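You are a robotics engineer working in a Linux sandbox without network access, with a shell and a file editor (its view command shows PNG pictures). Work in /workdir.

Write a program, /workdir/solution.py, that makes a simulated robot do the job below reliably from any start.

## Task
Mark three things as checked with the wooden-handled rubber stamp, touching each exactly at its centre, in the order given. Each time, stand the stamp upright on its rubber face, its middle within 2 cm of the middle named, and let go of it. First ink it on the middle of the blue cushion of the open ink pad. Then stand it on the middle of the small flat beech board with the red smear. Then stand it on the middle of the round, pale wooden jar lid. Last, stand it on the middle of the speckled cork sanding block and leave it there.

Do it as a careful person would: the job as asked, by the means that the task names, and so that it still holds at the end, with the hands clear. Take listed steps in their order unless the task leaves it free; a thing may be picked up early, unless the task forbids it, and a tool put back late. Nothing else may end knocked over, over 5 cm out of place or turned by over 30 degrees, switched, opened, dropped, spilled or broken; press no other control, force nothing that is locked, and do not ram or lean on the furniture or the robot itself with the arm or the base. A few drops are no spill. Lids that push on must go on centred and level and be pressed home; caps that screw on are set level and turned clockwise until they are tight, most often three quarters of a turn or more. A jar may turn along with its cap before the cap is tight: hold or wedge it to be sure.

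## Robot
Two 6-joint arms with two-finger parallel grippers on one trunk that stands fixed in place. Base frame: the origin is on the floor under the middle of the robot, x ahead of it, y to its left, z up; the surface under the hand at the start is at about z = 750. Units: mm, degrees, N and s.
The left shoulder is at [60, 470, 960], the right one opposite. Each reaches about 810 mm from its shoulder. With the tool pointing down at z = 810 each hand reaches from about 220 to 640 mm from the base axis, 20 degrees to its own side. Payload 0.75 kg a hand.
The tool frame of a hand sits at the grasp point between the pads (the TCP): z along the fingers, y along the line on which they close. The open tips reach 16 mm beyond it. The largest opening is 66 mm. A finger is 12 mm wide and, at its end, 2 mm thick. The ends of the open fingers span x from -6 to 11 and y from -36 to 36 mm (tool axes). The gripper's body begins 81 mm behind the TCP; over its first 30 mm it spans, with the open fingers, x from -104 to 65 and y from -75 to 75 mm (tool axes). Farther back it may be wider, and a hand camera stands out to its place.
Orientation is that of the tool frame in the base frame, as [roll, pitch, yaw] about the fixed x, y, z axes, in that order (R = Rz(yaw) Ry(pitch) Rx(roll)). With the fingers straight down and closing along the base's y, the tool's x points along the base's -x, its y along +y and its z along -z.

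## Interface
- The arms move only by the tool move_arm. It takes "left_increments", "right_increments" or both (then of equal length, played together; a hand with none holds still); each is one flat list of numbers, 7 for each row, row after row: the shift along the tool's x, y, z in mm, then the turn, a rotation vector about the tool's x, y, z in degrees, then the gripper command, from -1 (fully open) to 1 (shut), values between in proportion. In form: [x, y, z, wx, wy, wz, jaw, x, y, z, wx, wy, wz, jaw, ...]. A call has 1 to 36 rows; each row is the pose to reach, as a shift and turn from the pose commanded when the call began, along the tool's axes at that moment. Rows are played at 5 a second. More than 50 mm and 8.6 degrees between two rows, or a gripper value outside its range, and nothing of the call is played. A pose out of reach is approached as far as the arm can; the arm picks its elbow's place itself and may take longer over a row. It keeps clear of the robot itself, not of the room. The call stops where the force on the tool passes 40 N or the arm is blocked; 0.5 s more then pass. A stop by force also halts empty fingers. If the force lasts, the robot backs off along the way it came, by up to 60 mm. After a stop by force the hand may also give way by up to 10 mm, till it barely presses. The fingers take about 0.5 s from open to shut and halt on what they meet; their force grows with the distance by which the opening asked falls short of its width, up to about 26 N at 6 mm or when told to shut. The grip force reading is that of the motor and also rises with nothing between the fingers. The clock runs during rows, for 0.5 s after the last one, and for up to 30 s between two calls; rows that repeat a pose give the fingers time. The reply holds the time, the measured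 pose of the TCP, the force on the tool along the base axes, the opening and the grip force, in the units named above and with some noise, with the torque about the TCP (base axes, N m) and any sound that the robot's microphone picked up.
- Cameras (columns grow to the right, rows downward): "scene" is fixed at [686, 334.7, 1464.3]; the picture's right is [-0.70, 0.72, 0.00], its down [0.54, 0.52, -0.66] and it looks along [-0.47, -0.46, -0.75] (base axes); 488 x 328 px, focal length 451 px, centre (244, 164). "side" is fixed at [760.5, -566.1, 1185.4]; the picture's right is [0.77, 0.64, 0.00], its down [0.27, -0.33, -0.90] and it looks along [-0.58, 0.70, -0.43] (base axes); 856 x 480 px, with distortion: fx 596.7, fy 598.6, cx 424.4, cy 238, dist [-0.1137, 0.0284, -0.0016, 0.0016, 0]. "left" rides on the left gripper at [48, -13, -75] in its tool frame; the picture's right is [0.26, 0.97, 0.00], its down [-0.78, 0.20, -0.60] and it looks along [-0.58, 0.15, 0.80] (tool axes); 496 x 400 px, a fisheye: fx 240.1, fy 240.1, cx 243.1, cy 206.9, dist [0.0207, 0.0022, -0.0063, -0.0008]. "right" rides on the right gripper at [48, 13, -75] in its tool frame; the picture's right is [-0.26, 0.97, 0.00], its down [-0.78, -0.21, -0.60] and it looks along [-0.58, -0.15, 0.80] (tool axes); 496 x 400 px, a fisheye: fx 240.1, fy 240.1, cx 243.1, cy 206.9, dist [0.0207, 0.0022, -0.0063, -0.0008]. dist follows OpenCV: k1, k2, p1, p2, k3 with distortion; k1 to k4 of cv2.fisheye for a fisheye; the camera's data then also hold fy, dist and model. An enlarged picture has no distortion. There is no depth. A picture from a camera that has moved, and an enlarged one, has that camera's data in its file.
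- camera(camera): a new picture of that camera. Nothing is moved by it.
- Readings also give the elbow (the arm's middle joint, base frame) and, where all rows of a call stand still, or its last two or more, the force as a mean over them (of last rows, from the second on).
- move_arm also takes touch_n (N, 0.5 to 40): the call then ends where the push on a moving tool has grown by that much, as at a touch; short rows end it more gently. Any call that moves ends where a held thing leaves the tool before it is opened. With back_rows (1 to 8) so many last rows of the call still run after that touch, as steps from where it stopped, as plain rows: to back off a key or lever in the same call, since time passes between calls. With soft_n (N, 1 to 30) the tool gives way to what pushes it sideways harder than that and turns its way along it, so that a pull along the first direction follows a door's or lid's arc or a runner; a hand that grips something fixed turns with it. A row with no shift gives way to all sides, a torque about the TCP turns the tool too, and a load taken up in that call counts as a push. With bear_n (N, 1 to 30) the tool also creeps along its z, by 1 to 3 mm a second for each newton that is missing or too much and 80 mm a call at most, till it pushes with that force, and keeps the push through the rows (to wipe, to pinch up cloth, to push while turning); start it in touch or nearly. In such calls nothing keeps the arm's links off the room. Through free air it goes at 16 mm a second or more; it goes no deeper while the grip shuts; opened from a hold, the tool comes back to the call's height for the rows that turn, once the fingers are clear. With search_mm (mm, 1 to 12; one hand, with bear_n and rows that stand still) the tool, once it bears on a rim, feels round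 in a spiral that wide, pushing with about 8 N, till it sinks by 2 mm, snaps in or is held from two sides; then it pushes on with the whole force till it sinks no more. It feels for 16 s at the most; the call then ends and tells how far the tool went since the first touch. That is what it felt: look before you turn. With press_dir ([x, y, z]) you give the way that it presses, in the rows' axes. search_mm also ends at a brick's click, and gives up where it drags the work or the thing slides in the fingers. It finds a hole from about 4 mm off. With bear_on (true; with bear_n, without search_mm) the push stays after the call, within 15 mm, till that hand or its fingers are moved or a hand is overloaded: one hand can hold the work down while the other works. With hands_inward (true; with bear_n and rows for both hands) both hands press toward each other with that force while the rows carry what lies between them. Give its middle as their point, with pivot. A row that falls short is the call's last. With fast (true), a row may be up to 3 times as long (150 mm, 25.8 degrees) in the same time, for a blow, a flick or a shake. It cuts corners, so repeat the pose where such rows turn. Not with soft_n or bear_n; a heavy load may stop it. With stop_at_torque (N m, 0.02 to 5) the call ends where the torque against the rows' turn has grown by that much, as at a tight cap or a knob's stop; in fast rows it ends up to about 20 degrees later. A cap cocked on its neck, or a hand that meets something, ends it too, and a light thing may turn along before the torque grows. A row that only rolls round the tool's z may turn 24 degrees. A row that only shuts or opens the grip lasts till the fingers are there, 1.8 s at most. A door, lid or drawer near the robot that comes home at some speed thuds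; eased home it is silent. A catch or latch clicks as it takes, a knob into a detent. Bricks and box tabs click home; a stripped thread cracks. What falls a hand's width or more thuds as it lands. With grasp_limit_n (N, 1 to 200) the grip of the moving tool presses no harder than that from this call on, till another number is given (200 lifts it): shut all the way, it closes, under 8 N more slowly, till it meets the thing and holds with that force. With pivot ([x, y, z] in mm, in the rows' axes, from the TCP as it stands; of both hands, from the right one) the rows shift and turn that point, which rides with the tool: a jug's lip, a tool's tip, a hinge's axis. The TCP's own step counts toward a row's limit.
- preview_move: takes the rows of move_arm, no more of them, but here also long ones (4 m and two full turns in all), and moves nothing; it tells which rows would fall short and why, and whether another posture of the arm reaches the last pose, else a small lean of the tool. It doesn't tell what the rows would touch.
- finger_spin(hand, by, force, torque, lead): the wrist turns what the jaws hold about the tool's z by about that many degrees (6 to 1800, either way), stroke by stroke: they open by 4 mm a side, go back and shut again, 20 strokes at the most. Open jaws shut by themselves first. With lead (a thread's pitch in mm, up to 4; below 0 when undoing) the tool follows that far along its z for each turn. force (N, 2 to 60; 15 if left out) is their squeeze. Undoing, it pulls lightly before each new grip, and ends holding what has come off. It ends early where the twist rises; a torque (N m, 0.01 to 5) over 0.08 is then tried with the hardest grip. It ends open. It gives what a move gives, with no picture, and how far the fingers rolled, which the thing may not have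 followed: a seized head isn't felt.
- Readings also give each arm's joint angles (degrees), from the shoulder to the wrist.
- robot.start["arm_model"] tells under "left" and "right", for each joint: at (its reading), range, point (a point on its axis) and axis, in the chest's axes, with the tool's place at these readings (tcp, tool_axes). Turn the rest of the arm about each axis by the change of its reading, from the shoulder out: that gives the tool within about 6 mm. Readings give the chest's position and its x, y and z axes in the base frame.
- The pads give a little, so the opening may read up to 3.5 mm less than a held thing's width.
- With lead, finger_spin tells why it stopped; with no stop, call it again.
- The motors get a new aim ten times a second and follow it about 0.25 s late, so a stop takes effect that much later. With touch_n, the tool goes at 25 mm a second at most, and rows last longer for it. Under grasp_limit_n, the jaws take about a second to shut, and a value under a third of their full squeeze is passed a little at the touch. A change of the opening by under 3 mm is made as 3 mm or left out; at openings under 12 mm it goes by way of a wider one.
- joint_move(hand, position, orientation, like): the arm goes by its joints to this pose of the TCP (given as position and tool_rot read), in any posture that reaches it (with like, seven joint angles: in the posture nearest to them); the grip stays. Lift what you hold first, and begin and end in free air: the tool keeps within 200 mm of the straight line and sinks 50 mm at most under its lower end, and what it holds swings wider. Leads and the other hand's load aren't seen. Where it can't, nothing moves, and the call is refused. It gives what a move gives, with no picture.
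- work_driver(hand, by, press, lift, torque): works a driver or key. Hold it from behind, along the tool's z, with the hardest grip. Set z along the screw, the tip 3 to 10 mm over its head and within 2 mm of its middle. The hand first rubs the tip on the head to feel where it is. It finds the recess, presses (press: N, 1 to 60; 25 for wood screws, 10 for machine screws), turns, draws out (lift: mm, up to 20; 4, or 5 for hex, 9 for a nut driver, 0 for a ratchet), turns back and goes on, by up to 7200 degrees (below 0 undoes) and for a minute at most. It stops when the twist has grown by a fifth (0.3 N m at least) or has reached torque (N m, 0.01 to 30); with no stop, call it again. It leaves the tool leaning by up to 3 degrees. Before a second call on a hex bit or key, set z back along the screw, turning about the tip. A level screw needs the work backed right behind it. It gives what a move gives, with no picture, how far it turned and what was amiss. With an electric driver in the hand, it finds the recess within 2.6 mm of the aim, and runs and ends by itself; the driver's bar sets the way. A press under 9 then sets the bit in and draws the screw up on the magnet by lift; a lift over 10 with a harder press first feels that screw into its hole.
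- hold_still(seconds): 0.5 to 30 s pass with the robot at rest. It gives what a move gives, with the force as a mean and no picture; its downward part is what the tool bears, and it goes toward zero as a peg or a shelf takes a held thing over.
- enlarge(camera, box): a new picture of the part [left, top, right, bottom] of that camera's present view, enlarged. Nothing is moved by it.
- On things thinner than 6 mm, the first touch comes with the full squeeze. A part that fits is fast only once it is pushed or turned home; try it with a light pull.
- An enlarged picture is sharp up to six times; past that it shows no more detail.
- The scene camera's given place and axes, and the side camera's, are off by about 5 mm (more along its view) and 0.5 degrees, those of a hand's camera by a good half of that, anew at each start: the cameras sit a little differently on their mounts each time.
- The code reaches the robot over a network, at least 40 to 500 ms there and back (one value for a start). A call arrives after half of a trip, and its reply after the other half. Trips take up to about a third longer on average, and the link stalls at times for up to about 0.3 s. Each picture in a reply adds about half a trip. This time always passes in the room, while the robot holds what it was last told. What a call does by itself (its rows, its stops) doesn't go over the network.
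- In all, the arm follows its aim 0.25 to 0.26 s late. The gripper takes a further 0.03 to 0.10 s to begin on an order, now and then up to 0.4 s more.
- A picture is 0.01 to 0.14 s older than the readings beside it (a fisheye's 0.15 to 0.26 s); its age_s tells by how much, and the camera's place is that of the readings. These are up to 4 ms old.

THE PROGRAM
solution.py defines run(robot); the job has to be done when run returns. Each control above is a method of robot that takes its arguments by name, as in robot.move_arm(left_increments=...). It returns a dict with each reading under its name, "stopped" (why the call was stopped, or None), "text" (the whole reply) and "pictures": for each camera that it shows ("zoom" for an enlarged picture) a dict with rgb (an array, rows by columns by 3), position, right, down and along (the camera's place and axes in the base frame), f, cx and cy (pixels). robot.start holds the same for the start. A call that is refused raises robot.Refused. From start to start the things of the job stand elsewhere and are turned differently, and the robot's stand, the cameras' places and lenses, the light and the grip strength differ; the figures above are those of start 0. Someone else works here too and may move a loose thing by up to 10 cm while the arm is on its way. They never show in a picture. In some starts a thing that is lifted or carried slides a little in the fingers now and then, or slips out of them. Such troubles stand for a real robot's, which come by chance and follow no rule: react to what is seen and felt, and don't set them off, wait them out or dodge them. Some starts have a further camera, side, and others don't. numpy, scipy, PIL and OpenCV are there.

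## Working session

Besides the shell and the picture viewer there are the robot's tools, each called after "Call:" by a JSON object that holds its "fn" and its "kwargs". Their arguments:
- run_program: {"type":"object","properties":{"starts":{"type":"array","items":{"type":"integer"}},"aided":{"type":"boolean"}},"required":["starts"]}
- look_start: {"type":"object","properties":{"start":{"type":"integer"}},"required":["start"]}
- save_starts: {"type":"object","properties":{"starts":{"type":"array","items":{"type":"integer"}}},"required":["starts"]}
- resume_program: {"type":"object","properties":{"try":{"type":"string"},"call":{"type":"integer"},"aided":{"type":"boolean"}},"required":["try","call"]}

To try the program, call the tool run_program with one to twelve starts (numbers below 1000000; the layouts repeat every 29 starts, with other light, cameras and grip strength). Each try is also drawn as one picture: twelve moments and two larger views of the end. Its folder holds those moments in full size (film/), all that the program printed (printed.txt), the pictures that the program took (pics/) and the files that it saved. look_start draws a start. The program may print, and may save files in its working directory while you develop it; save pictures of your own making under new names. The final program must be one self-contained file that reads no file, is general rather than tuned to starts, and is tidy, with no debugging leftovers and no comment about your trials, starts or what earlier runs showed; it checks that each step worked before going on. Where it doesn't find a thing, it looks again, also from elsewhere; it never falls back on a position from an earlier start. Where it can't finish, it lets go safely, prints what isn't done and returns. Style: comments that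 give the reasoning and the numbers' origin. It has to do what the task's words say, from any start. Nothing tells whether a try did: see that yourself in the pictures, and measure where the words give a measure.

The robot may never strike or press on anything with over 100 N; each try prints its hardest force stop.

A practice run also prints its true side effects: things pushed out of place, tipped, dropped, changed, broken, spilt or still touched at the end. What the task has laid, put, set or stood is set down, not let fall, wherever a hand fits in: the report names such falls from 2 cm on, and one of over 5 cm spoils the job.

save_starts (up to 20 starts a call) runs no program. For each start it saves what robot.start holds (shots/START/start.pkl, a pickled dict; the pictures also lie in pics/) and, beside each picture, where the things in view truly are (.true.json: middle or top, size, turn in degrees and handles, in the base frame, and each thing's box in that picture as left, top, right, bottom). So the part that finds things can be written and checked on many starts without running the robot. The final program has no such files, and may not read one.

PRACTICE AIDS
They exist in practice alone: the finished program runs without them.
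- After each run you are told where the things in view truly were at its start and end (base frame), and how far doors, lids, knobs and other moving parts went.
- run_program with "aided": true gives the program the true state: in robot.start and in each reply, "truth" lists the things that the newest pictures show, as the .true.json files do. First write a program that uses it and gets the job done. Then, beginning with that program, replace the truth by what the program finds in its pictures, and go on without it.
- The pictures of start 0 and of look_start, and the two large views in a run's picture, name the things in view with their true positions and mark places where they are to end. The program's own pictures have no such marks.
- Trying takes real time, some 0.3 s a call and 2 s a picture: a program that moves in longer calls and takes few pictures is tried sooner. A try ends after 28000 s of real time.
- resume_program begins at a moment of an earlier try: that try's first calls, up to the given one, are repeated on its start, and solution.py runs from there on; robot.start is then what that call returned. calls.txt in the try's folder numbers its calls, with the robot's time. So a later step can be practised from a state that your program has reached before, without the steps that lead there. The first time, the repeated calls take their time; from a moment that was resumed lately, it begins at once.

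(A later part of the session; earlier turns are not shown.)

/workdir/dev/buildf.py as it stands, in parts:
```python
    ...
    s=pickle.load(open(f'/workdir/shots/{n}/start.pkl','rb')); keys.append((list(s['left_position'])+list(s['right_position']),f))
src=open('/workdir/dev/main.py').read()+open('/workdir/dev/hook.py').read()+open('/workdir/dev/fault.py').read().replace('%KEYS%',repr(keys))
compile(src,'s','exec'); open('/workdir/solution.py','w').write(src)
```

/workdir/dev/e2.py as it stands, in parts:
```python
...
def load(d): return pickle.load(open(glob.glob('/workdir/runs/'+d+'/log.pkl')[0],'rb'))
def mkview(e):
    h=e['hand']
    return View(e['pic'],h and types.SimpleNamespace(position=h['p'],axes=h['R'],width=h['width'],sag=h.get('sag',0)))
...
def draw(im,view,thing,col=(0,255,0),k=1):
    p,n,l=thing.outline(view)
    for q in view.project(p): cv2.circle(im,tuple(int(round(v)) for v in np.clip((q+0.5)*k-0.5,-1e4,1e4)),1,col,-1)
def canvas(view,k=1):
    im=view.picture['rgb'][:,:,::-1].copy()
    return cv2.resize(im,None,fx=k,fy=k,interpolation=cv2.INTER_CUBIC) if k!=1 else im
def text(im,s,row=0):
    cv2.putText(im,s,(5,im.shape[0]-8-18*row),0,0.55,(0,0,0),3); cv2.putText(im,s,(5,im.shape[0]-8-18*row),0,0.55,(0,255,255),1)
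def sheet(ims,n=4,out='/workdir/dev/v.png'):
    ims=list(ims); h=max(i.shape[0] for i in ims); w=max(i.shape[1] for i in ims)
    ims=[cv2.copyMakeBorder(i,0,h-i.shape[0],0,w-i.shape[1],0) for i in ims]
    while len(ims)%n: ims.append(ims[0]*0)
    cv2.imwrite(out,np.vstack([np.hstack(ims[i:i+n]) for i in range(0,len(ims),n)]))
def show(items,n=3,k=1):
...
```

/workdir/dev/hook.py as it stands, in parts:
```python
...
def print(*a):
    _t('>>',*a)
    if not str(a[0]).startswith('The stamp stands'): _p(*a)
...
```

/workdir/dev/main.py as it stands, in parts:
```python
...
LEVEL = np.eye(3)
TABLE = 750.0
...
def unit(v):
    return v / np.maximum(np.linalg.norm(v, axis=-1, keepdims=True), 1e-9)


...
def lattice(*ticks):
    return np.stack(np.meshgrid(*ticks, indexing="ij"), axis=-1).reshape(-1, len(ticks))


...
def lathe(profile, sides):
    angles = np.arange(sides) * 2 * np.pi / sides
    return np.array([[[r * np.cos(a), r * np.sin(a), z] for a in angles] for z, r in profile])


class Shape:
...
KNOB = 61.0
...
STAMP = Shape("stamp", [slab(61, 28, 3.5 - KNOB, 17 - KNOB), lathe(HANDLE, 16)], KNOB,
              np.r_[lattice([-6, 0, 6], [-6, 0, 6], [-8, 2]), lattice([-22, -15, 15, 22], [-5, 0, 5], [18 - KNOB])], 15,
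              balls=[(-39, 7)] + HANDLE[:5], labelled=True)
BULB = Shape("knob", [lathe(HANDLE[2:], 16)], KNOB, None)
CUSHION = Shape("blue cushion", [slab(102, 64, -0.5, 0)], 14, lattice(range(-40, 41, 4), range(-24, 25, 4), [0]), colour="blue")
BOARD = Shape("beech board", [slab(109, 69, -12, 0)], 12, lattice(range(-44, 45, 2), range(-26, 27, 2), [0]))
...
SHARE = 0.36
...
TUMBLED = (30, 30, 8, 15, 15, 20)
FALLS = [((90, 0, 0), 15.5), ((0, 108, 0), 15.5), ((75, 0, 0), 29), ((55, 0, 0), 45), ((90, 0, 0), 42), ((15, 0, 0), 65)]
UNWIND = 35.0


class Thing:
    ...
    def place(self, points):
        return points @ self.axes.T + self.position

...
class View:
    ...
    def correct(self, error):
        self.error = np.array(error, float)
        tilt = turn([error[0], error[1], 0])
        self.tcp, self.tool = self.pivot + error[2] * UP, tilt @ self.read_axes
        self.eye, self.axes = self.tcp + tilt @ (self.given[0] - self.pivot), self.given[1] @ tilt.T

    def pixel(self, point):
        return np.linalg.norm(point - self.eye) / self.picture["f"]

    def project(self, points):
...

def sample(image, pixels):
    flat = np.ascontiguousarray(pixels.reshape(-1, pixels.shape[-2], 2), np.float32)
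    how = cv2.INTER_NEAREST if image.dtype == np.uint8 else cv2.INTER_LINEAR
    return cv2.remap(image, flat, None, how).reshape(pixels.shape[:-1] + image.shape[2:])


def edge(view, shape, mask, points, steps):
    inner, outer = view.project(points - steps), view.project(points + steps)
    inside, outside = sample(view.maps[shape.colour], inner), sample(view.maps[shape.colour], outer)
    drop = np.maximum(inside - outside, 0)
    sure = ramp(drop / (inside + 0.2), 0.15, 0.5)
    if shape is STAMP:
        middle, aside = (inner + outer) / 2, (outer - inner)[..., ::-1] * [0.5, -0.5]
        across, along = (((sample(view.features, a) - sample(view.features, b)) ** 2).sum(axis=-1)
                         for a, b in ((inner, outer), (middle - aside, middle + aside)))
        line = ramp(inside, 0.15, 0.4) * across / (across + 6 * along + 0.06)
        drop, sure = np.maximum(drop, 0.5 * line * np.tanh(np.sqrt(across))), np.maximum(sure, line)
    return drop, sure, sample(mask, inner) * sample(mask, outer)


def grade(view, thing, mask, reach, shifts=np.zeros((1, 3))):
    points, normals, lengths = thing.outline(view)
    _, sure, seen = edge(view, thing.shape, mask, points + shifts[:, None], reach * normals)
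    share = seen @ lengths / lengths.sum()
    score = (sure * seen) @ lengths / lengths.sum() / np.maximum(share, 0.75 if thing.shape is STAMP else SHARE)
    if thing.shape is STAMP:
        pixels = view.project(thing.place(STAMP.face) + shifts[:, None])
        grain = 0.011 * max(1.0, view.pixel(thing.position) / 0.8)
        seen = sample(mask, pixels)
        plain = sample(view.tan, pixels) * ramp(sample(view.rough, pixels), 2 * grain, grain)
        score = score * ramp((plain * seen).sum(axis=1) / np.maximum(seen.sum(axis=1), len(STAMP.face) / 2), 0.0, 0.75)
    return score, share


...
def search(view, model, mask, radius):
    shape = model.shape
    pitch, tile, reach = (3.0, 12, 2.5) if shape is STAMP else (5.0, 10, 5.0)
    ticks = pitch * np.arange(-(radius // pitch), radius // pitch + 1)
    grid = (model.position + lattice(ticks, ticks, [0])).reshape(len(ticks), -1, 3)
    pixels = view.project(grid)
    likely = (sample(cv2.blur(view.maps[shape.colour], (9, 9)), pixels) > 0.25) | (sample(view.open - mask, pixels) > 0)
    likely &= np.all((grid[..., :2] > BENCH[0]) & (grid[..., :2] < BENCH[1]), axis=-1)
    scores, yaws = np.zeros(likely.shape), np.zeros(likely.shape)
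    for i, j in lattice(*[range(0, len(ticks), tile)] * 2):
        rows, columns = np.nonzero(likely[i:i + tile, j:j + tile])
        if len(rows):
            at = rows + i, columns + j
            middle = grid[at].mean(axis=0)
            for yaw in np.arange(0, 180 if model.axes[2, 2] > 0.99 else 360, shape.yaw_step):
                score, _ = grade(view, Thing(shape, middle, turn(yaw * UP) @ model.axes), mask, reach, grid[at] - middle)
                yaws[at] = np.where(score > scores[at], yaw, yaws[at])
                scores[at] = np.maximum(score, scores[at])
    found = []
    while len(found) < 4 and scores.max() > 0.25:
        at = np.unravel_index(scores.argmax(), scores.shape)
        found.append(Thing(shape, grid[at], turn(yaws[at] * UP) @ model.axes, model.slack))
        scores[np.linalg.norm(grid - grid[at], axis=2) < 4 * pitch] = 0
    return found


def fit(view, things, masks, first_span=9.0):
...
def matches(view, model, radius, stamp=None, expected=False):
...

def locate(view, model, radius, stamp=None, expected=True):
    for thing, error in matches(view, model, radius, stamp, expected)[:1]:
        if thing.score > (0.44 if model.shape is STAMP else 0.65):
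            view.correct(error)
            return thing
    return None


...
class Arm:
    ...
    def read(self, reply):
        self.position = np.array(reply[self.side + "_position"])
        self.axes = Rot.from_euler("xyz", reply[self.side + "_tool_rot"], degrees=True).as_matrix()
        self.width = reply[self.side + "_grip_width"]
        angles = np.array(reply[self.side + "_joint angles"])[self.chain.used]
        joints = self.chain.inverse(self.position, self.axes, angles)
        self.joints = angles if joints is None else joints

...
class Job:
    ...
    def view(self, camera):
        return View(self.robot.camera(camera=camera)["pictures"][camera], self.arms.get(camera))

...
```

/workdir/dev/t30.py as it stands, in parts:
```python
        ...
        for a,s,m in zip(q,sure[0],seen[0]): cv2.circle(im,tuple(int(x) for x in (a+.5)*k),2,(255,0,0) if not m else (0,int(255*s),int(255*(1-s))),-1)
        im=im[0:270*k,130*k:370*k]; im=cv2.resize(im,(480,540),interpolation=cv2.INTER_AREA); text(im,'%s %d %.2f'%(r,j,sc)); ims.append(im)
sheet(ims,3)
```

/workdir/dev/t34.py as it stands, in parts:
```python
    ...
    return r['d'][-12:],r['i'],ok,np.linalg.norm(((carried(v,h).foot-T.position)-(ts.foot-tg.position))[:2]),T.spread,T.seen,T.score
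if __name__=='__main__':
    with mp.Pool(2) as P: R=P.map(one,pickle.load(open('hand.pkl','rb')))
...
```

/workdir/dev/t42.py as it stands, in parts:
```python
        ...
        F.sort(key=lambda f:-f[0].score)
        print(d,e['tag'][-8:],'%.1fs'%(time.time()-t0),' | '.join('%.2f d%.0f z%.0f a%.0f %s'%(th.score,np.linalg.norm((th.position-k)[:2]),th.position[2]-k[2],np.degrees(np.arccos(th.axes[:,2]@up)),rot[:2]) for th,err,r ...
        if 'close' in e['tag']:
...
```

```bash
cd /workdir; for n in 0 9; do echo == $n; grep -A150 FAULT runs/018_start$n/trace.txt | grep -v "close_up\|locate [bcj]\|NOT FOUND stamp.*\[\]" | cut -c1-175 | head -48; done; for n in 2 7; do echo == $n; grep -A150 FAULT runs/018_start$n/trace.txt | grep "after drop\|grip\|hold \|>>" | cut -c1-200 | head -12; done
```

```text
== 0
38s >> FAULT ('drop', 0, 0.3, 0.0, 0)
40s after drop [397.4  34.1 857.9] 0.0 {'name': 'rubber stamp', 'centre': [401.0, -9.0, 796.0], 'size': [62.0, 32.0, 78.0], 'yaw': -104.0, 'tilt': 19, 'foot_top_z': [749.0, 84
40s >> Trying again: injected drop.
41s   grip -1.0 65.5 true tilt 19
44s VIEW 14 _stamp/scan ('left', array([375. ,  63.5, 965.1]), -52, 10, 65.5)
44s     NOT FOUND cork block [ 325.  -125.8  780. ] [(0.65, 0.57), (0.0, 0.72), (0.0, 0.72), (0.0, 0.83)]
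44s     locate stamp [311.5 -67.7 841. ] tilt 0 yaw 25 score 0.56 seen 0.90 spread 1.0 cam [-0.4  0.1  0.5] err [-88.5 -51.7  24. ]
44s     NOT FOUND stamp [506.2 -32.2 763. ] [(0.25, 1.0), (0.25, 1.0), (0.13, 1.0)]
44s     locate stamp [311.3 -69.1 841. ] tilt 0 yaw -156 score 0.60 seen 0.90 spread 1.0 cam [-0.6  0.1  0.6] err [-88.7 -53.1  24. ]
56s   settle [302. -36. 935.] [-0.4  0.5 -0.1]
56s VIEW 25 pick/approach/spot_stamp ('left', array([302. , -35.5, 934.9]), -75, 20, 65.5)
56s     locate stamp [318. -89. 841.] tilt 0 yaw -64 score 0.58 seen 1.00 spread 0.9 cam [-0.2  0.7  1.2] err [-82. -73.  24.]
58s   settle [291. -57. 932.] [ 1.7  0.8 -1.3]
58s VIEW 26 pick/approach/spot_stamp ('left', array([292.7, -55.7, 930.3]), -50, 25, 65.5)
58s     NOT FOUND stamp [318. -89. 841.] [(0.41, 1.0), (0.37, 1.0), (0.34, 1.0), (0.29, 1.0)]
60s VIEW 27 approach/spot_stamp/scan ('left', array([275.4, -35.4, 983.2]), -50, 25, 65.5)
60s     locate stamp [448.7 -26.  766.3] tilt 91 yaw 65 score 0.58 seen 1.00 spread 0.9 cam [0.  0.1 1.1] err [ 48.7 -10.  -50.7]
60s     locate stamp [440.1 -31.4 776.8] tilt 87 yaw 57 score 0.56 seen 1.00 spread 0.9 cam [-0.1 -0.4  1.4] err [ 40.1 -15.4 -40.2]
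60s     locate stamp [447.4 -15.8 764.4] tilt 108 yaw 72 score 0.55 seen 1.00 spread 0.8 cam [-0.  -1.6  1.7] err [ 47.4   0.2 -52.6]
60s     locate stamp [454.8 -34.1 763.6] tilt 117 yaw 175 score 0.57 seen 1.00 spread 1.0 cam [ 0.  -0.6  1.7] err [ 54.8 -18.1 -53.4]
60s     locate stamp [441.1 -34.1 776.5] tilt 87 yaw 56 score 0.56 seen 1.00 spread 0.8 cam [-0.5 -0.5  1.6] err [ 41.1 -18.1 -40.5]
60s     locate stamp [ 295.7 -117.   841. ] tilt 0 yaw 116 score 0.44 seen 1.00 spread 1.2 cam [ 0.1 -0.2  1.8] err [-104.3 -101.    24. ]
60s >> Trying again: the stamp isn't where it was.
70s   settle [410.  -8. 857.] [-0.6  0.2  2.8]
70s VIEW 34 pick/approach/spot_stamp ('left', array([409.8,  -7.9, 859.7]), -25, 25, 65.5)
70s     locate stamp [440.8 -39.6 765.3] tilt 91 yaw 50 score 0.51 seen 1.00 spread 0.9 cam [-0.  -0.1  1.5] err [ 40.8 -23.6 -51.7]
72s   settle [413. -20. 859.] [-0.8 -1.1 -2.3]
72s VIEW 35 pick/approach/spot_stamp ('left', array([412. , -21.1, 857. ]), -35, 20, 65.5)
72s     locate stamp [433.7 -37.9 765.6] tilt 89 yaw 47 score 0.44 seen 1.00 spread 0.8 cam [0.1 0.1 1.4] err [ 33.7 -21.9 -51.4]
74s   settle [420. -28. 811.] [-0.  -1.4  0.8]
74s VIEW 36 _pick/pick/spot_stamp ('left', array([420. , -29.3, 812.1]), -35, 20, 65.5)
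74s     NOT FOUND stamp [433.7 -37.9 765.6] [(0.39, 0.98), (0.39, 1.0), (0.36, 1.0), (0.27, 0.98)]
76s VIEW 37 pick/spot_stamp/scan ('left', array([403.3, -17.6, 866.4]), -35, 20, 65.5)
76s     locate stamp [398.5 -23.4 818.1] tilt 16 yaw -73 score 0.48 seen 1.00 spread 0.9 cam [-0.   0.   1.4] err [-1.5 -7.4  1.1]
76s     locate stamp [446.7 -47.  759. ] tilt 118 yaw 172 score 0.61 seen 1.00 spread 0.8 cam [-0.2 -0.3  2.2] err [ 46.7 -31.  -58. ]
76s     locate stamp [438.  -38.2 762.4] tilt 96 yaw 49 score 0.57 seen 1.00 spread 0.8 cam [-0.1 -0.1  1.6] err [ 38.  -22.2 -54.6]
76s     locate stamp [429.8 -36.6 782.6] tilt 95 yaw 45 score 0.66 seen 1.00 spread 1.0 cam [-0.2 -0.3  2.1] err [ 29.8 -20.6 -34.4]
76s     locate stamp [406.7   8.6 768.2] tilt 100 yaw -72 score 0.60 seen 1.00 spread 1.0 cam [-0.2 -0.   1.1] err [  6.7  24.6 -48.8]
76s     locate stamp [442.3 -45.  767.1] tilt 118 yaw 148 score 0.68 seen 1.00 spread 1.1 cam [-0.4 -0.5  2. ] err [ 42.3 -29.  -49.9]
76s >> Trying again: the stamp isn't where it was.
92s   settle [411. -31. 861.] [ 0.1 -1.5  2.3]
92s VIEW 44 pick/approach/spot_stamp ('right', array([411.4, -32. , 863.4]), -25, 20, 66.1)
92s     locate stamp [428.  -21.  769.4] tilt 123 yaw 154 score 0.49 seen 0.88 spread 1.0 cam [-0.2 -0.2 -0.6] err [ 28.   -5.  -47.6]
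92s     NOT FOUND blue cushion [395.6  78.8 764. ] []
97s   settle [412. -14. 817.] [-0.2 -0.3 -0.1]
97s VIEW 45 _pick/pick/spot_stamp ('right', array([412.2, -13.9, 816.8]), -25, 20, 66.1)
97s     locate stamp [438.6 -29.3 773.4] tilt 117 yaw 143 score 0.45 seen 1.00 spread 1.0 cam [ 0.1  0.5 -1.6] err [ 38.6 -13.3 -43.6]
99s   settle [436. -28. 782.] [ 0.  -0.3  0.5]
== 9
39s >> FAULT ('drop', 0, 0.5, 0.0, 0)
42s after drop [358.1 155.2 842.2] 0.0 {'name': 'rubber stamp', 'centre': [379.0, 12.0, 772.0], 'size': [62.0, 32.0, 78.0], 'yaw': 108.0, 'tilt': 108, 'foot_top_z': [731.0, 81
42s >> Trying again: injected drop.
45s   grip -1.0 65.8 true tilt 108
48s VIEW 12 _stamp/scan ('left', array([354.6, 153.2, 969.8]), -47, 0, 65.8)
48s     NOT FOUND stamp [420.9 324.1 811. ] [(0.24, 1.0), (0.17, 1.0)]
48s     NOT FOUND stamp [440.7  94.5 796. ] [(0.22, 1.0)]
48s     NOT FOUND stamp [417.4  48.5 765.9] [(0.15, 1.0)]
59s VIEW 22 find/scan ('left', array([385.8, 147.8, 968.5]), -44, 0, 65.8)
59s     NOT FOUND stamp [426.5 322.1 811. ] [(0.3, 1.0), (0.25, 1.0), (0.23, 1.0), (0.21, 1.0)]
72s VIEW 29 find/scan ('right', array([ 393.6, -128.6,  972.1]), 46, 0, 66.0)
72s     locate stamp [455.1 -91.8 836. ] tilt 0 yaw 63 score 0.47 seen 1.00 spread 1.1 cam [-0.2 -0.6  0.8] err [ 70.1 -83.8  70. ]
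83s VIEW 32 find/scan ('left', array([362.2,  33.3, 968.3]), -56, 10, 65.8)
83s     NOT FOUND stamp [366.3 -71.6 841. ] [(0.19, 0.82), (0.19, 0.89)]
83s     NOT FOUND stamp [369.9 -66.6 841. ] [(0.22, 0.97), (0.2, 0.88), (0.14, 0.82)]
91s VIEW 36 find/scan None
91s     NOT FOUND stamp [ 407.8 -153.   841. ] [(0.11, 1.0)]
91s VIEW 43 find/scan None
108s VIEW 45 find/scan ('right', array([349.5, -31. , 960.7]), 57, 15, 66.0)
108s     NOT FOUND stamp [379.9  46.1 764.5] [(0.41, 1.0), (0.41, 1.0), (0.36, 1.0), (0.21, 1.0)]
108s     NOT FOUND stamp [463.3 -73.4 836. ] [(0.43, 1.0), (0.38, 1.0), (0.36, 1.0), (0.34, 1.0)]
120s VIEW 48 find/scan ('left', array([464. , 110.4, 953.8]), -42, 20, 65.8)
120s     locate stamp [372.5 -70.8 840.9] tilt 0 yaw 159 score 0.53 seen 1.00 spread 1.3 cam [-1.3  1.9  6.6] err [-12.5 -62.8  74.9]
120s     locate stamp [371.8 -71.8 840.9] tilt 0 yaw 159 score 0.55 seen 1.00 spread 1.2 cam [-1.3  2.   6.6] err [-13.2 -63.8  74.9]
120s     locate stamp [372.8 -71.8 841. ] tilt 0 yaw 160 score 0.54 seen 1.00 spread 1.2 cam [-1.4  1.7  6.7] err [-12.2 -63.8  75. ]
128s   settle [336. -36. 928.] [2.8 2.9 1.9]
128s VIEW 54 pick/approach/spot_stamp ('left', array([339.3, -33.5, 929.4]), -45, 30, 65.8)
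128s     NOT FOUND stamp [371.8 -71.8 840.9] [(0.38, 1.0), (0.36, 1.0), (0.28, 1.0), (0.24, 1.0)]
131s VIEW 55 approach/spot_stamp/scan ('left', array([316.2, -14.8, 973.6]), -45, 30, 65.8)
131s     locate stamp [420.4  34.1 767.6] tilt 93 yaw 180 score 0.44 seen 1.00 spread 1.1 cam [ 0.3 -0.1  5.6] err [35.4 42.1  1.6]
131s     NOT FOUND stamp [470.2  88.  763.3] [(0.36, 1.0), (0.27, 1.0)]
131s     NOT FOUND stamp [410.9  57.3 780.2] [(0.32, 1.0), (0.31, 1.0), (0.27, 1.0)]
131s     locate stamp [342.1 -73.8 841. ] tilt 0 yaw 70 score 0.50 seen 1.00 spread 1.1 cam [ 0.3 -0.6  5.8] err [-42.9 -65.8  75. ]
131s     NOT FOUND stamp [350.3 -77.9 841. ] [(0.33, 1.0), (0.32, 1.0), (0.26, 1.0)]
131s     NOT FOUND stamp [341.2 -74.4 841. ] [(0.37, 1.0), (0.35, 1.0), (0.29, 1.0), (0.29, 1.0)]
131s >> Trying again: the stamp isn't where it was.
141s VIEW 62 find/scan ('left', array([386.6, 148.5, 969.4]), -44, 0, 65.8)
141s     NOT FOUND stamp [425.9 321.8 811. ] [(0.32, 1.0), (0.28, 1.0), (0.27, 1.0), (0.18, 1.0)]
141s     NOT FOUND stamp [417.5 338.8 811. ] [(0.28, 1.0), (0.26, 1.0), (0.25, 1.0), (0.24, 1.0)]
141s     NOT FOUND stamp [459.3  59.3 777.5] [(0.32, 1.0), (0.32, 1.0), (0.23, 1.0), (0.23, 1.0)]
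141s     NOT FOUND stamp [420.6  64.5 766.4] [(0.2, 1.0)]
141s     NOT FOUND stamp [422.   71.  766.3] [(0.13, 1.0)]
154s VIEW 69 find/scan ('right', array([ 391.4, -130. ,  970. ]), 46, 0, 66.0)
164s VIEW 72 find/scan ('left', array([361.6,  32.4, 964.3]), -56, 10, 65.8)
164s     NOT FOUND stamp [366.6 -70.4 841. ] [(0.23, 0.93), (0.22, 0.88), (0.15, 0.84)]
164s     NOT FOUND stamp [368.6 -67.2 841. ] [(0.24, 0.93), (0.19, 0.91), (0.15, 0.83)]
172s VIEW 76 find/scan None
172s     NOT FOUND stamp [ 407.9 -153.   841. ] [(0.14, 1.0)]
== 2
118s >> FAULT ('drop', 2, 0.3, 0.0, 0)
121s after drop [533.8 -70.  853.4] 0.0 {'name': 'rubber stamp', 'centre': [434.0, -38.0, 768.0], 'size': [62.0, 32.0, 78.0], 'yaw': -107.0, 'tilt': 97, 'foot_top_z': [742.0, 794.0], 'handles': [[413.
121s >> Trying again: injected drop.
123s   grip -1.0 66.0 true tilt 97
148s   grip 1.0 29.8 true tilt 97
154s   grip 1.0 30.7 true tilt 29
158s   grip 1.0 29.4 true tilt 17
164s   hold [ 0.7 -5.   4.1] [-21.6   9.4 -52.2] grasp [1.8 0.  7.8] [ -5.    0.  -57.1] true [-3.5  0.1  5.8] 17
167s   hold [ 1.  -5.2  4.7] [-21.9   8.6 -52.2] grasp [1.8 0.  7.8] [ -5.    0.  -57.1] true [-3.1 -1.4  5.1] 6
169s   hold [ 0.9 -5.3  4.5] [-21.8   9.3 -52.2] grasp [1.8 0.  7.8] [ -5.    0.  -57.1] true [-3.9 -2.   4.9] 6
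175s   grip -1.0 66.0 true tilt 0
177s >> The stamp stands on the jar lid, 1 mm from its middle.
== 7
58s >> FAULT ('drop', 1, 0.3, 0.0, 0)
60s after drop [388.1  73.1 840.9] 0.0 {'name': 'rubber stamp', 'centre': [342.0, 139.0, 804.0], 'size': [62.0, 32.0, 78.0], 'yaw': -95.0, 'tilt': 5, 'foot_top_z': [764.0, 844.0], 'handles': [[340.0, 
60s >> Trying again: injected drop.
62s   grip -1.0 66.0 true tilt 5
86s   grip 1.0 26.6 true tilt 5
90s   hold [ 0.2  0.8 -4.3] [ -8.9   0.8 -56.6] grasp [-0.7  1.1 -3.9] [-12.1   0.1 -56. ] true [ 1.5  4.6 -2.8] 5
92s   hold [ 0.2  0.7 -4.6] [ -8.8   1.1 -56.6] grasp [-0.7  1.1 -3.9] [-12.1   0.1 -56. ] true [ 2.1  4.7 -2.2] 5
99s   grip -1.0 65.6 true tilt 0
101s >> The stamp stands on the beech board, 3 mm from its middle.
116s   grip 1.0 28.7 true tilt 2
121s   hold [-1.5 -1.  -0.7] [-25.8  -2.4 -51.1] grasp [-2.2  0.  -2.2] [-24.   -1.8 -52. ] true [-6.2  4.2  0.8] 2
123s   hold [-1.7 -0.9 -0.9] [-26.7  -3.  -50.6] grasp [-2.2  0.  -2.2] [-24.   -1.8 -52. ] true [-5.9  4.   1. ] 2
```

```bash
cd /workdir/dev; cat > t43.py <<'E'
from e2 import *
A=load('018_start0'); B=load('018_start9')
show([(A,14),(A,25),(A,27),(A,34),(A,36),(A,37),(B,12),(B,29),(B,32),(B,36),(B,45),(B,54)],4)
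im=cv2.imread('v.png'); cv2.imwrite('v.png',cv2.resize(im,None,fx=0.85,fy=0.85,interpolation=cv2.INTER_AREA))
E
python3 t43.py
```

```text
(no output)
```

View /workdir/dev/v.png

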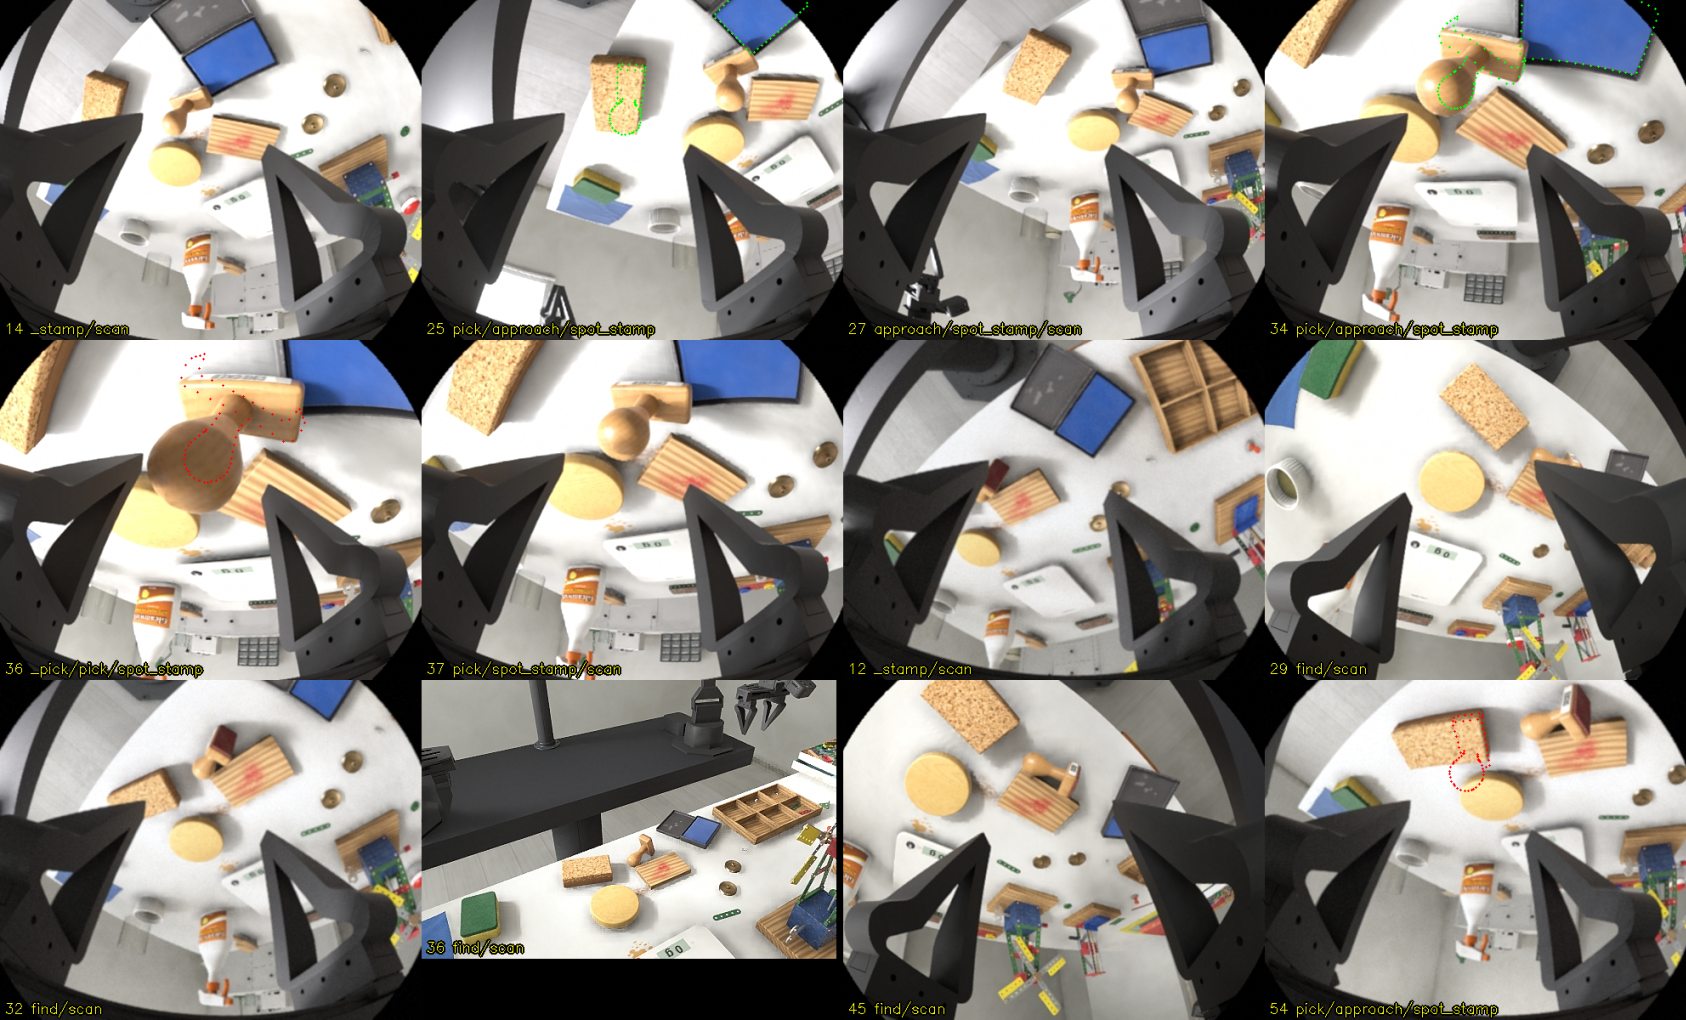

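```bash
cd /workdir; python3 - <<'E'
p='dev/main.py'; s=open(p).read()
def rep(a,b):
    global s
    assert s.count(a)==1,(a,s.count(a)); s=s.replace(a,b)
rep("""CUSHION = Shape(""","""BALL = Shape("knob", [lathe([(15.5 * np.sin(a), 15.5 * np.cos(a)) for a in np.radians(range(-75, 76, 25))], 16)], KNOB,
             lattice([-6, 0, 6], [-6, 0, 6], [-4, 4]), 180)
TURNED = (STAMP, BALL)
CUSHION = Shape(""")
rep("""    if shape is STAMP:
        middle, aside""","""    if shape in TURNED:
        middle, aside""")
rep("""0.75 if thing.shape is STAMP else SHARE)
    if thing.shape is STAMP:
        pixels = view.project(thing.place(STAMP.face) + shifts[:, None])""","""0.75 if thing.shape in TURNED else SHARE)
    if thing.shape in TURNED:
        pixels = view.project(thing.place(thing.shape.face) + shifts[:, None])""")
rep("len(STAMP.face) / 2","len(thing.shape.face) / 2")
rep("""    if thing.shape is STAMP:
        return 1.0""","""    if thing.shape in TURNED:
        return 1.0""")
rep("(3.0, 12, 2.5) if shape is STAMP else","(3.0, 12, 2.5) if shape in TURNED else")
open(p,'w').write(s)
E
cd dev; cat > mkfallen.py <<'E'
from e2 import *
import glob
out=[]
for d in sorted(glob.glob('/workdir/runs/01[7-9]_*')+glob.glob('/workdir/runs/02*_*')):
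    d=d.split('/')[-1]
    try: L=load(d)
    except Exception: continue
    seen=set()
    for i,e in enumerate(L):
        t=e['truth'].get('rubber stamp')
        if not t or t.get('tilt',0)<10 or t['centre'][2]<700 or 'close_up' in e['tag'] or not e['hand'] or e['hand']['width']<50: continue
        v=mkview(e); k=np.array(t['handles'][0]); px=v.project(k)
        key=tuple(np.round(e['hand']['p']/25))
        if key in seen: continue
        vis=sample(v.open,v.project(np.array([[k,t['c'],k+(k-t['c'])*.5,k-(k-t['c'])*2.5]]))).mean()
        if vis<0.9 or v.pixel(k)>1.7: continue
        seen.add(key); out.append((d,i,e))
pickle.dump(out,open('fallen.pkl','wb')); print(len(out),[(d[2:],i) for d,i,e in out])
E
python3 mkfallen.py; cat > t44.py <<'E'
from e2 import *
import time
for d,i,e in pickle.load(open('fallen.pkl','rb')):
    v=mkview(e); t=e['truth']['rubber stamp']; k=np.array(t['handles'][0]); t0=time.time()
    F=[m for z in range(16,94,11) for m,_ in matches(v,Thing(BALL,[k[0]+30,k[1]-30,TABLE+z],LEVEL,(30,30,10,.1,.1,.1)),150)]
    F.sort(key=lambda f:-f.score)
    ray=lambda p:np.degrees(np.arccos(min(1,unit(p-v.eye)@unit(k-v.eye))))
    print(d[2:],i,'px %.1f %.1fs'%(v.pixel(k),time.time()-t0),' | '.join('%.2f a%.0f z%.0f'%(th.score,ray(th.position),th.position[2]-k[2]) for th in F[:7]))
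E
python3 t44.py
```

```text
33 [('7_start0', 14), ('7_start0', 20), ('7_start2', 25), ('7_start2', 28), ('7_start7', 19), ('7_start7', 23), ('7_start9', 12), ('8_start0', 14), ('8_start0', 25), ('8_start0', 26), ('8_start0', 27), ('8_start0', 34), ('8_start0', 35), ('8_start0', 36), ('8_start0', 37), ('8_start0', 45), ('8_start0', 47), ('8_start0', 54), ('8_start0', 56), ('8_start2', 25), ('8_start2', 30), ('8_start2', 31), ('8_start2', 32), ('8_start9', 32), ('8_start9', 45), ('8_start9', 54), ('8_start9', 55), ('8_start9', 94), ('8_start9', 132), ('8_start9', 139), ('8_start9', 147), ('8_start9', 148), ('8_start9', 255)]
7_start0 14 px 1.1 0.4s 0.77 a2 z30 | 0.72 a2 z20 | 0.71 a2 z20 | 0.70 a1 z10 | 0.69 a1 z11 | 0.66 a1 z2 | 0.65 a1 z-1
7_start0 20 px 1.2 0.4s 0.81 a1 z43 | 0.72 a1 z31 | 0.72 a1 z54 | 0.67 a1 z2 | 0.66 a1 z11 | 0.65 a1 z21 | 0.61 a35 z11
7_start2 25 px 0.8 0.3s 0.72 a4 z-18 | 0.71 a4 z-18 | 0.71 a4 z-27 | 0.71 a3 z22 | 0.70 a4 z-26 | 0.69 a4 z-4 | 0.68 a3 z-5
7_start2 28 px 1.4 0.3s 0.73 a1 z-29 | 0.71 a1 z-18 | 0.69 a1 z-6 | 0.68 a0 z47 | 0.68 a1 z15 | 0.68 a1 z14 | 0.68 a1 z24
7_start7 19 px 1.0 0.3s 0.87 a17 z11 | 0.86 a17 z2 | 0.85 a3 z21 | 0.85 a3 z29 | 0.84 a18 z19 | 0.83 a3 z12 | 0.77 a3 z3
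7_start7 23 px 1.2 0.3s 0.78 a3 z21 | 0.77 a3 z1 | 0.77 a3 z11 | 0.76 a3 z32 | 0.68 a4 z43 | 0.67 a14 z5 | 0.66 a14 z14
7_start9 12 px 1.3 0.3s 0.63 a2 z-0 | 0.57 a2 z11 | 0.57 a2 z22 | 0.56 a2 z34 | 0.52 a17 z-0 | 0.49 a2 z44 | 0.47 a17 z11
8_start0 14 px 1.1 0.4s 0.67 a1 z-26 | 0.64 a1 z-16 | 0.61 a1 z-7 | 0.58 a1 z1 | 0.57 a1 z-37 | 0.56 a14 z-51 | 0.55 a27 z-51
8_start0 25 px 0.9 0.4s 0.85 a1 z-4 | 0.83 a1 z3 | 0.81 a1 z-12 | 0.79 a1 z10 | 0.62 a10 z-52 | 0.60 a30 z15 | 0.59 a10 z-41
8_start0 26 px 1.0 0.4s 0.68 a27 z26 | 0.68 a27 z25 | 0.67 a8 z-52 | 0.65 a27 z15 | 0.65 a26 z25 | 0.62 a34 z-52 | 0.61 a26 z15
8_start0 27 px 1.2 0.4s 0.65 a1 z5 | 0.65 a6 z-52 | 0.65 a1 z-4 | 0.63 a1 z-14 | 0.63 a26 z4 | 0.62 a1 z13 | 0.61 a26 z15
8_start0 34 px 0.5 0.3s 0.88 a5 z3 | 0.87 a5 z6 | 0.87 a4 z1 | 0.87 a4 z-2 | 0.87 a5 z3 | 0.86 a5 z8 | 0.71 a18 z19
8_start0 35 px 0.5 0.4s 0.93 a4 z-1 | 0.92 a4 z2 | 0.92 a4 z4 | 0.91 a4 z-4 | 0.76 a20 z32 | 0.74 a20 z29 | 0.71 a20 z27
8_start0 36 px 0.3 0.4s 0.81 a7 z1 | 0.80 a6 z-1 | 0.72 a22 z-39 | 0.66 a20 z1 | 0.60 a19 z6 | 0.56 a5 z-7 | 0.56 a20 z-28
8_start0 37 px 0.5 0.4s 0.91 a3 z3 | 0.90 a3 z6 | 0.90 a3 z-0 | 0.87 a3 z-4 | 0.74 a19 z38 | 0.63 a19 z34 | 0.60 a19 z32
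8_start0 45 px 0.3 0.4s 0.74 a4 z0 | 0.74 a3 z2 | 0.70 a32 z-42 | 0.69 a1 z16 | 0.68 a3 z18 | 0.64 a4 z-4 | 0.58 a5 z-7
8_start0 47 px 0.4 0.4s 0.91 a5 z-3 | 0.90 a5 z-0 | 0.90 a4 z2 | 0.88 a4 z4 | 0.72 a26 z-38 | 0.63 a5 z-33 | 0.59 a6 z-53
8_start0 54 px 0.8 0.4s 0.71 a2 z4 | 0.69 a2 z-2 | 0.68 a3 z10 | 0.66 a3 z16 | 0.62 a2 z-10 | 0.61 a4 z-39 | 0.61 a4 z-30
8_start0 56 px 0.4 0.4s 0.89 a5 z0 | 0.88 a5 z2 | 0.77 a5 z5 | 0.67 a20 z-54 | 0.66 a18 z-44 | 0.64 a24 z-4 | 0.62 a23 z-29
8_start2 25 px 1.2 0.3s 0.82 a5 z20 | 0.82 a5 z10 | 0.82 a5 z20 | 0.82 a5 z10 | 0.82 a5 z1 | 0.81 a5 z31 | 0.75 a5 z33
8_start2 30 px 0.8 0.3s 0.84 a4 z20 | 0.82 a3 z11 | 0.79 a3 z3 | 0.73 a4 z28 | 0.61 a4 z21 | 0.60 a4 z11 | 0.58 a4 z2
8_start2 31 px 0.6 0.3s 0.86 a4 z16 | 0.86 a4 z11 | 0.86 a4 z16 | 0.81 a3 z6 | 0.75 a4 z22 | 0.56 a4 z4 | 0.50 a5 z36Traceback (most recent call last):
  File "/workdir/dev/t44.py", line 5, in <module>
    F=[m for z in range(16,94,11) for m,_ in matches(v,Thing(BALL,[k[0]+30,k[1]-30,TABLE+z],LEVEL,(30,30,10,.1,.1,.1)),150)]
                                             ~~~~~~~^^^^^^^^^^^^^^^^^^^^^^^^^^^^^^^^^^^^^^^^^^^^^^^^^^^^^^^^^^^^^^^^^^^^^^^
  File "/workdir/dev/main.py", line 328, in matches
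    for thing in search(view, model, mask, radius):
                 ~~~~~~^^^^^^^^^^^^^^^^^^^^^^^^^^^
  File "/workdir/dev/main.py", line 283, in search
    score, _ = grade(view, Thing(shape, middle, turn(yaw * UP) @ model.axes), mask, reach, grid[at] - middle)
               ~~~~~^^^^^^^^^^^^^^^^^^^^^^^^^^^^^^^^^^^^^^^^^^^^^^^^^^^^^^^^^^^^^^^^^^^^^^^^^^^^^^^^^^^^^^^^^
  File "/workdir/dev/main.py", line 232, in grade
    _, sure, seen = edge(view, thing.shape, mask, points + shifts[:, None], reach * normals)
                    ~~~~^^^^^^^^^^^^^^^^^^^^^^^^^^^^^^^^^^^^^^^^^^^^^^^^^^^^^^^^^^^^^^^^^^^^
  File "/workdir/dev/main.py", line 218, in edge
    inside, outside = sample(view.maps[shape.colour], inner), sample(view.maps[shape.colour], outer)
                      ~~~~~~^^^^^^^^^^^^^^^^^^^^^^^^^^^^^^^^
  File "/workdir/dev/main.py", line 211, in sample
    flat = np.ascontiguousarray(pixels.reshape(-1, pixels.shape[-2], 2), np.float32)
                                ~~~~~~~~~~~~~~^^^^^^^^^^^^^^^^^^^^^^^^^
ValueError: cannot reshape array of size 0 into shape (0,2)
```

```bash
cd /workdir; python3 - <<'E'
p='dev/main.py'; s=open(p).read()
def rep(a,b):
    global s
    assert s.count(a)==1,(a,s.count(a)); s=s.replace(a,b)
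rep("""def sample(image, pixels):
""","""def sample(image, pixels):
    if not pixels.size:
        return np.zeros(pixels.shape[:-1] + image.shape[2:], image.dtype)
""")
rep("""    share = seen @ lengths / lengths.sum()
    score = (sure * seen) @ lengths / lengths.sum() / np""","""    weights = lengths / lengths.sum()
    share = seen @ weights
    score = (sure * seen) @ weights / np""")
rep("""def locate(view""","""def tumbled(view, spot, radius):
    before, rays, found = view.error, [], []
    knobs = [knob for height in (20, 45, 70) for knob, _ in matches(view, Thing(BALL, np.r_[spot[:2], TABLE + height], LEVEL), radius)]
    for knob in sorted(knobs, key=lambda thing: -thing.score):
        ray = unit(knob.position - view.eye)
        if knob.score < 0.5 or len(rays) == 3 or any(ray @ other > 0.997 for other in rays):
            continue
        rays.append(ray)
        heights = np.arange(15.5, 93, 7)
        shifts = np.outer((TABLE + heights - knob.position[2]) / ray[2], ray)
        tries = []
        for axes in ATTITUDES:
            lowest = heights + min((STAMP.parts[0] @ axes[2]).min(), -15.5)
            scores = grade(view, Thing(STAMP, knob.position, axes), view.open, 3.5, shifts)[0] * (-5 < lowest) * (lowest < 35)
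            tries.append((scores.max(), Thing(STAMP, knob.position + shifts[scores.argmax()], axes, TUMBLED)))
        for _, stamp in sorted(tries, key=lambda t: -t[0])[:6]:
            fit(view, [stamp], [view.open])
            found.append((stamp, view.error))
            view.correct(before)
    return sorted(found, key=lambda match: -match[0].score)


def locate(view""")
rep("""UNWIND = 35.0
""","""ATTITUDES = Rot.from_euler("ZYZ", lattice(range(0, 360, 15), range(0, 109, 18), range(0, 180, 20)), degrees=True).as_matrix()
UNWIND = 35.0
""")
open(p,'w').write(s)
E
cd dev; cat > t45.py <<'E'
from e2 import *
import time
from multiprocessing import Pool
def job(a):
    d,i,e=a
    v=mkview(e); t=e['truth']['rubber stamp']; k=np.array(t['handles'][0]); up=unit(k-t['c']); t0=time.time()
    F=tumbled(v,k+[30,-30,0],150)
    s='%s %d tilt %d px %.1f %.1fs '%(d[2:],i,t['tilt'],v.pixel(k),time.time()-t0)+' | '.join('%.2f d%.0f z%.0f a%.0f'%(th.score,np.linalg.norm((th.position-k)[:2]),th.position[2]-k[2],np.degrees(np.arccos(th.axes[:,2]@up))) for th,_ in F[:4])
    im=canvas(v,2); c=np.clip(v.project((k+t['c'])/2)*2,150,np.array(im.shape[1::-1])-150).astype(int)
    if F: v.correct(F[0][1]); draw(im,v,F[0][0],k=2)
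    im=cv2.resize(im[c[1]-150:c[1]+150,c[0]-150:c[0]+150],(220,220),interpolation=cv2.INTER_AREA); text(im,'%s %d %.2f'%(d[2:].replace('start',''),i,F[0][0].score if F else 0))
    return s,im
if __name__=='__main__':
    cv2.setNumThreads(1)
    R=Pool(2).map(job,pickle.load(open('fallen.pkl','rb')))
    for s,_ in R: print(s)
    sheet([im for _,im in R],7)
E
OMP_NUM_THREADS=1 python3 t45.py
```

```text
7_start0 14 tilt 89 px 1.1 2.2s 0.83 d11 z20 a29 | 0.79 d2 z12 a5 | 0.75 d12 z26 a12 | 0.75 d9 z20 a11
7_start0 20 tilt 89 px 1.2 3.0s 0.84 d2 z0 a7 | 0.84 d3 z-0 a6 | 0.82 d2 z-0 a9 | 0.76 d1 z-1 a11
7_start2 25 tilt 56 px 0.8 2.0s 0.73 d13 z8 a54 | 0.66 d11 z8 a5 | 0.64 d153 z27 a67 | 0.63 d11 z4 a7
7_start2 28 tilt 56 px 1.4 2.0s 0.68 d7 z4 a48 | 0.67 d86 z11 a60 | 0.66 d11 z-2 a24 | 0.65 d84 z11 a60
7_start7 19 tilt 89 px 1.0 3.0s 0.61 d188 z36 a38 | 0.58 d180 z43 a41 | 0.56 d177 z48 a111 | 0.56 d185 z41 a111
7_start7 23 tilt 89 px 1.2 3.0s 0.60 d130 z62 a151 | 0.59 d16 z39 a91 | 0.59 d130 z62 a150 | 0.58 d116 z77 a151
7_start9 12 tilt 108 px 1.3 2.9s 0.49 d91 z28 a142 | 0.46 d94 z21 a140 | 0.40 d92 z27 a49 | 0.39 d44 z68 a108
8_start0 14 tilt 19 px 1.1 2.9s 0.54 d10 z-5 a5 | 0.52 d69 z-4 a33 | 0.52 d70 z-4 a34 | 0.52 d146 z-45 a128
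8_start0 25 tilt 19 px 0.9 3.0s 0.80 d3 z-2 a4 | 0.75 d4 z7 a2 | 0.72 d3 z-1 a30 | 0.71 d3 z-1 a32
8_start0 26 tilt 19 px 1.0 3.0s 0.61 d153 z-5 a54 | 0.60 d104 z-31 a120 | 0.58 d78 z-10 a50 | 0.57 d93 z-13 a61
8_start0 27 tilt 19 px 1.2 3.0s 0.76 d6 z-2 a3 | 0.74 d6 z-2 a4 | 0.70 d7 z10 a2 | 0.68 d251 z-23 a85
8_start0 34 tilt 19 px 0.5 3.0s 0.89 d9 z1 a2 | 0.89 d9 z3 a0 | 0.88 d9 z3 a1 | 0.87 d9 z3 a1
8_start0 35 tilt 19 px 0.5 2.1s 0.89 d8 z-0 a2 | 0.82 d8 z2 a1 | 0.81 d7 z6 a2 | 0.77 d7 z0 a31
8_start0 36 tilt 19 px 0.3 3.2s 0.81 d8 z1 a1 | 0.81 d8 z1 a1 | 0.78 d8 z2 a31 | 0.75 d8 z3 a28
8_start0 37 tilt 19 px 0.5 3.1s 0.88 d7 z0 a2 | 0.87 d7 z2 a1 | 0.79 d7 z6 a2 | 0.73 d7 z3 a30
8_start0 45 tilt 19 px 0.3 3.3s 0.86 d9 z2 a0 | 0.86 d9 z2 a1 | 0.85 d9 z2 a1 | 0.85 d9 z2 a1
8_start0 47 tilt 19 px 0.4 3.1s 0.86 d9 z2 a1 | 0.86 d9 z2 a0 | 0.84 d10 z4 a1 | 0.84 d10 z4 a1
8_start0 54 tilt 19 px 0.8 3.0s 0.74 d8 z3 a1 | 0.73 d10 z-2 a3 | 0.67 d8 z-0 a30 | 0.64 d7 z2 a28
8_start0 56 tilt 19 px 0.4 3.2s 0.85 d8 z3 a1 | 0.84 d7 z1 a1 | 0.81 d7 z1 a1 | 0.80 d7 z1 a1
8_start2 25 tilt 97 px 1.2 1.1s 0.97 d34 z25 a28 | 0.96 d32 z25 a28 | 0.86 d33 z21 a17 | 0.86 d33 z15 a23
8_start2 30 tilt 97 px 0.8 1.1s 0.65 d14 z26 a9 | 0.62 d14 z27 a7 | 0.55 d14 z29 a5 | 0.54 d16 z44 a67
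8_start2 31 tilt 97 px 0.6 1.2s 0.91 d9 z2 a8 | 0.88 d9 z1 a7 | 0.68 d8 z7 a7 | 0.60 d12 z30 a15
8_start2 32 tilt 97 px 0.4 2.3s 0.92 d7 z9 a7 | 0.92 d7 z4 a7 | 0.91 d7 z8 a7 | 0.80 d7 z4 a7
8_start9 32 tilt 108 px 1.2 2.0s 0.55 d15 z40 a111 | 0.51 d7 z14 a86 | 0.50 d15 z40 a101 | 0.46 d30 z69 a102
8_start9 45 tilt 108 px 1.1 1.1s 0.79 d10 z53 a62 | 0.77 d7 z42 a57 | 0.67 d7 z13 a12 | 0.58 d20 z73 a79
8_start9 54 tilt 108 px 1.0 2.1s 0.59 d14 z37 a102 | 0.58 d2 z12 a36 | 0.56 d3 z18 a40 | 0.56 d17 z44 a50
8_start9 55 tilt 108 px 1.2 3.0s 0.63 d126 z42 a138 | 0.62 d121 z48 a140 | 0.61 d11 z32 a45 | 0.58 d3 z18 a15
8_start9 94 tilt 108 px 1.0 2.0s 0.65 d7 z1 a23 | 0.64 d3 z4 a20 | 0.59 d4 z8 a17 | 0.56 d11 z38 a92
8_start9 132 tilt 108 px 1.3 2.9s 0.84 d14 z-4 a8 | 0.82 d14 z42 a158 | 0.77 d17 z35 a169 | 0.77 d23 z11 a24
8_start9 139 tilt 108 px 1.0 2.9s 0.59 d4 z2 a3 | 0.53 d112 z38 a37 | 0.48 d19 z46 a116 | 0.48 d89 z76 a102
8_start9 147 tilt 108 px 1.0 1.1s 0.63 d3 z11 a7 | 0.58 d15 z39 a105 | 0.52 d25 z61 a97 | 0.51 d12 z30 a52
8_start9 148 tilt 108 px 1.3 3.0s 0.70 d125 z42 a151 | 0.66 d124 z42 a151 | 0.63 d125 z41 a150 | 0.57 d22 z53 a114
8_start9 255 tilt 108 px 1.2 3.0s 0.67 d50 z42 a130 | 0.62 d46 z77 a141 | 0.62 d52 z41 a131 | 0.60 d38 z60 a126
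```

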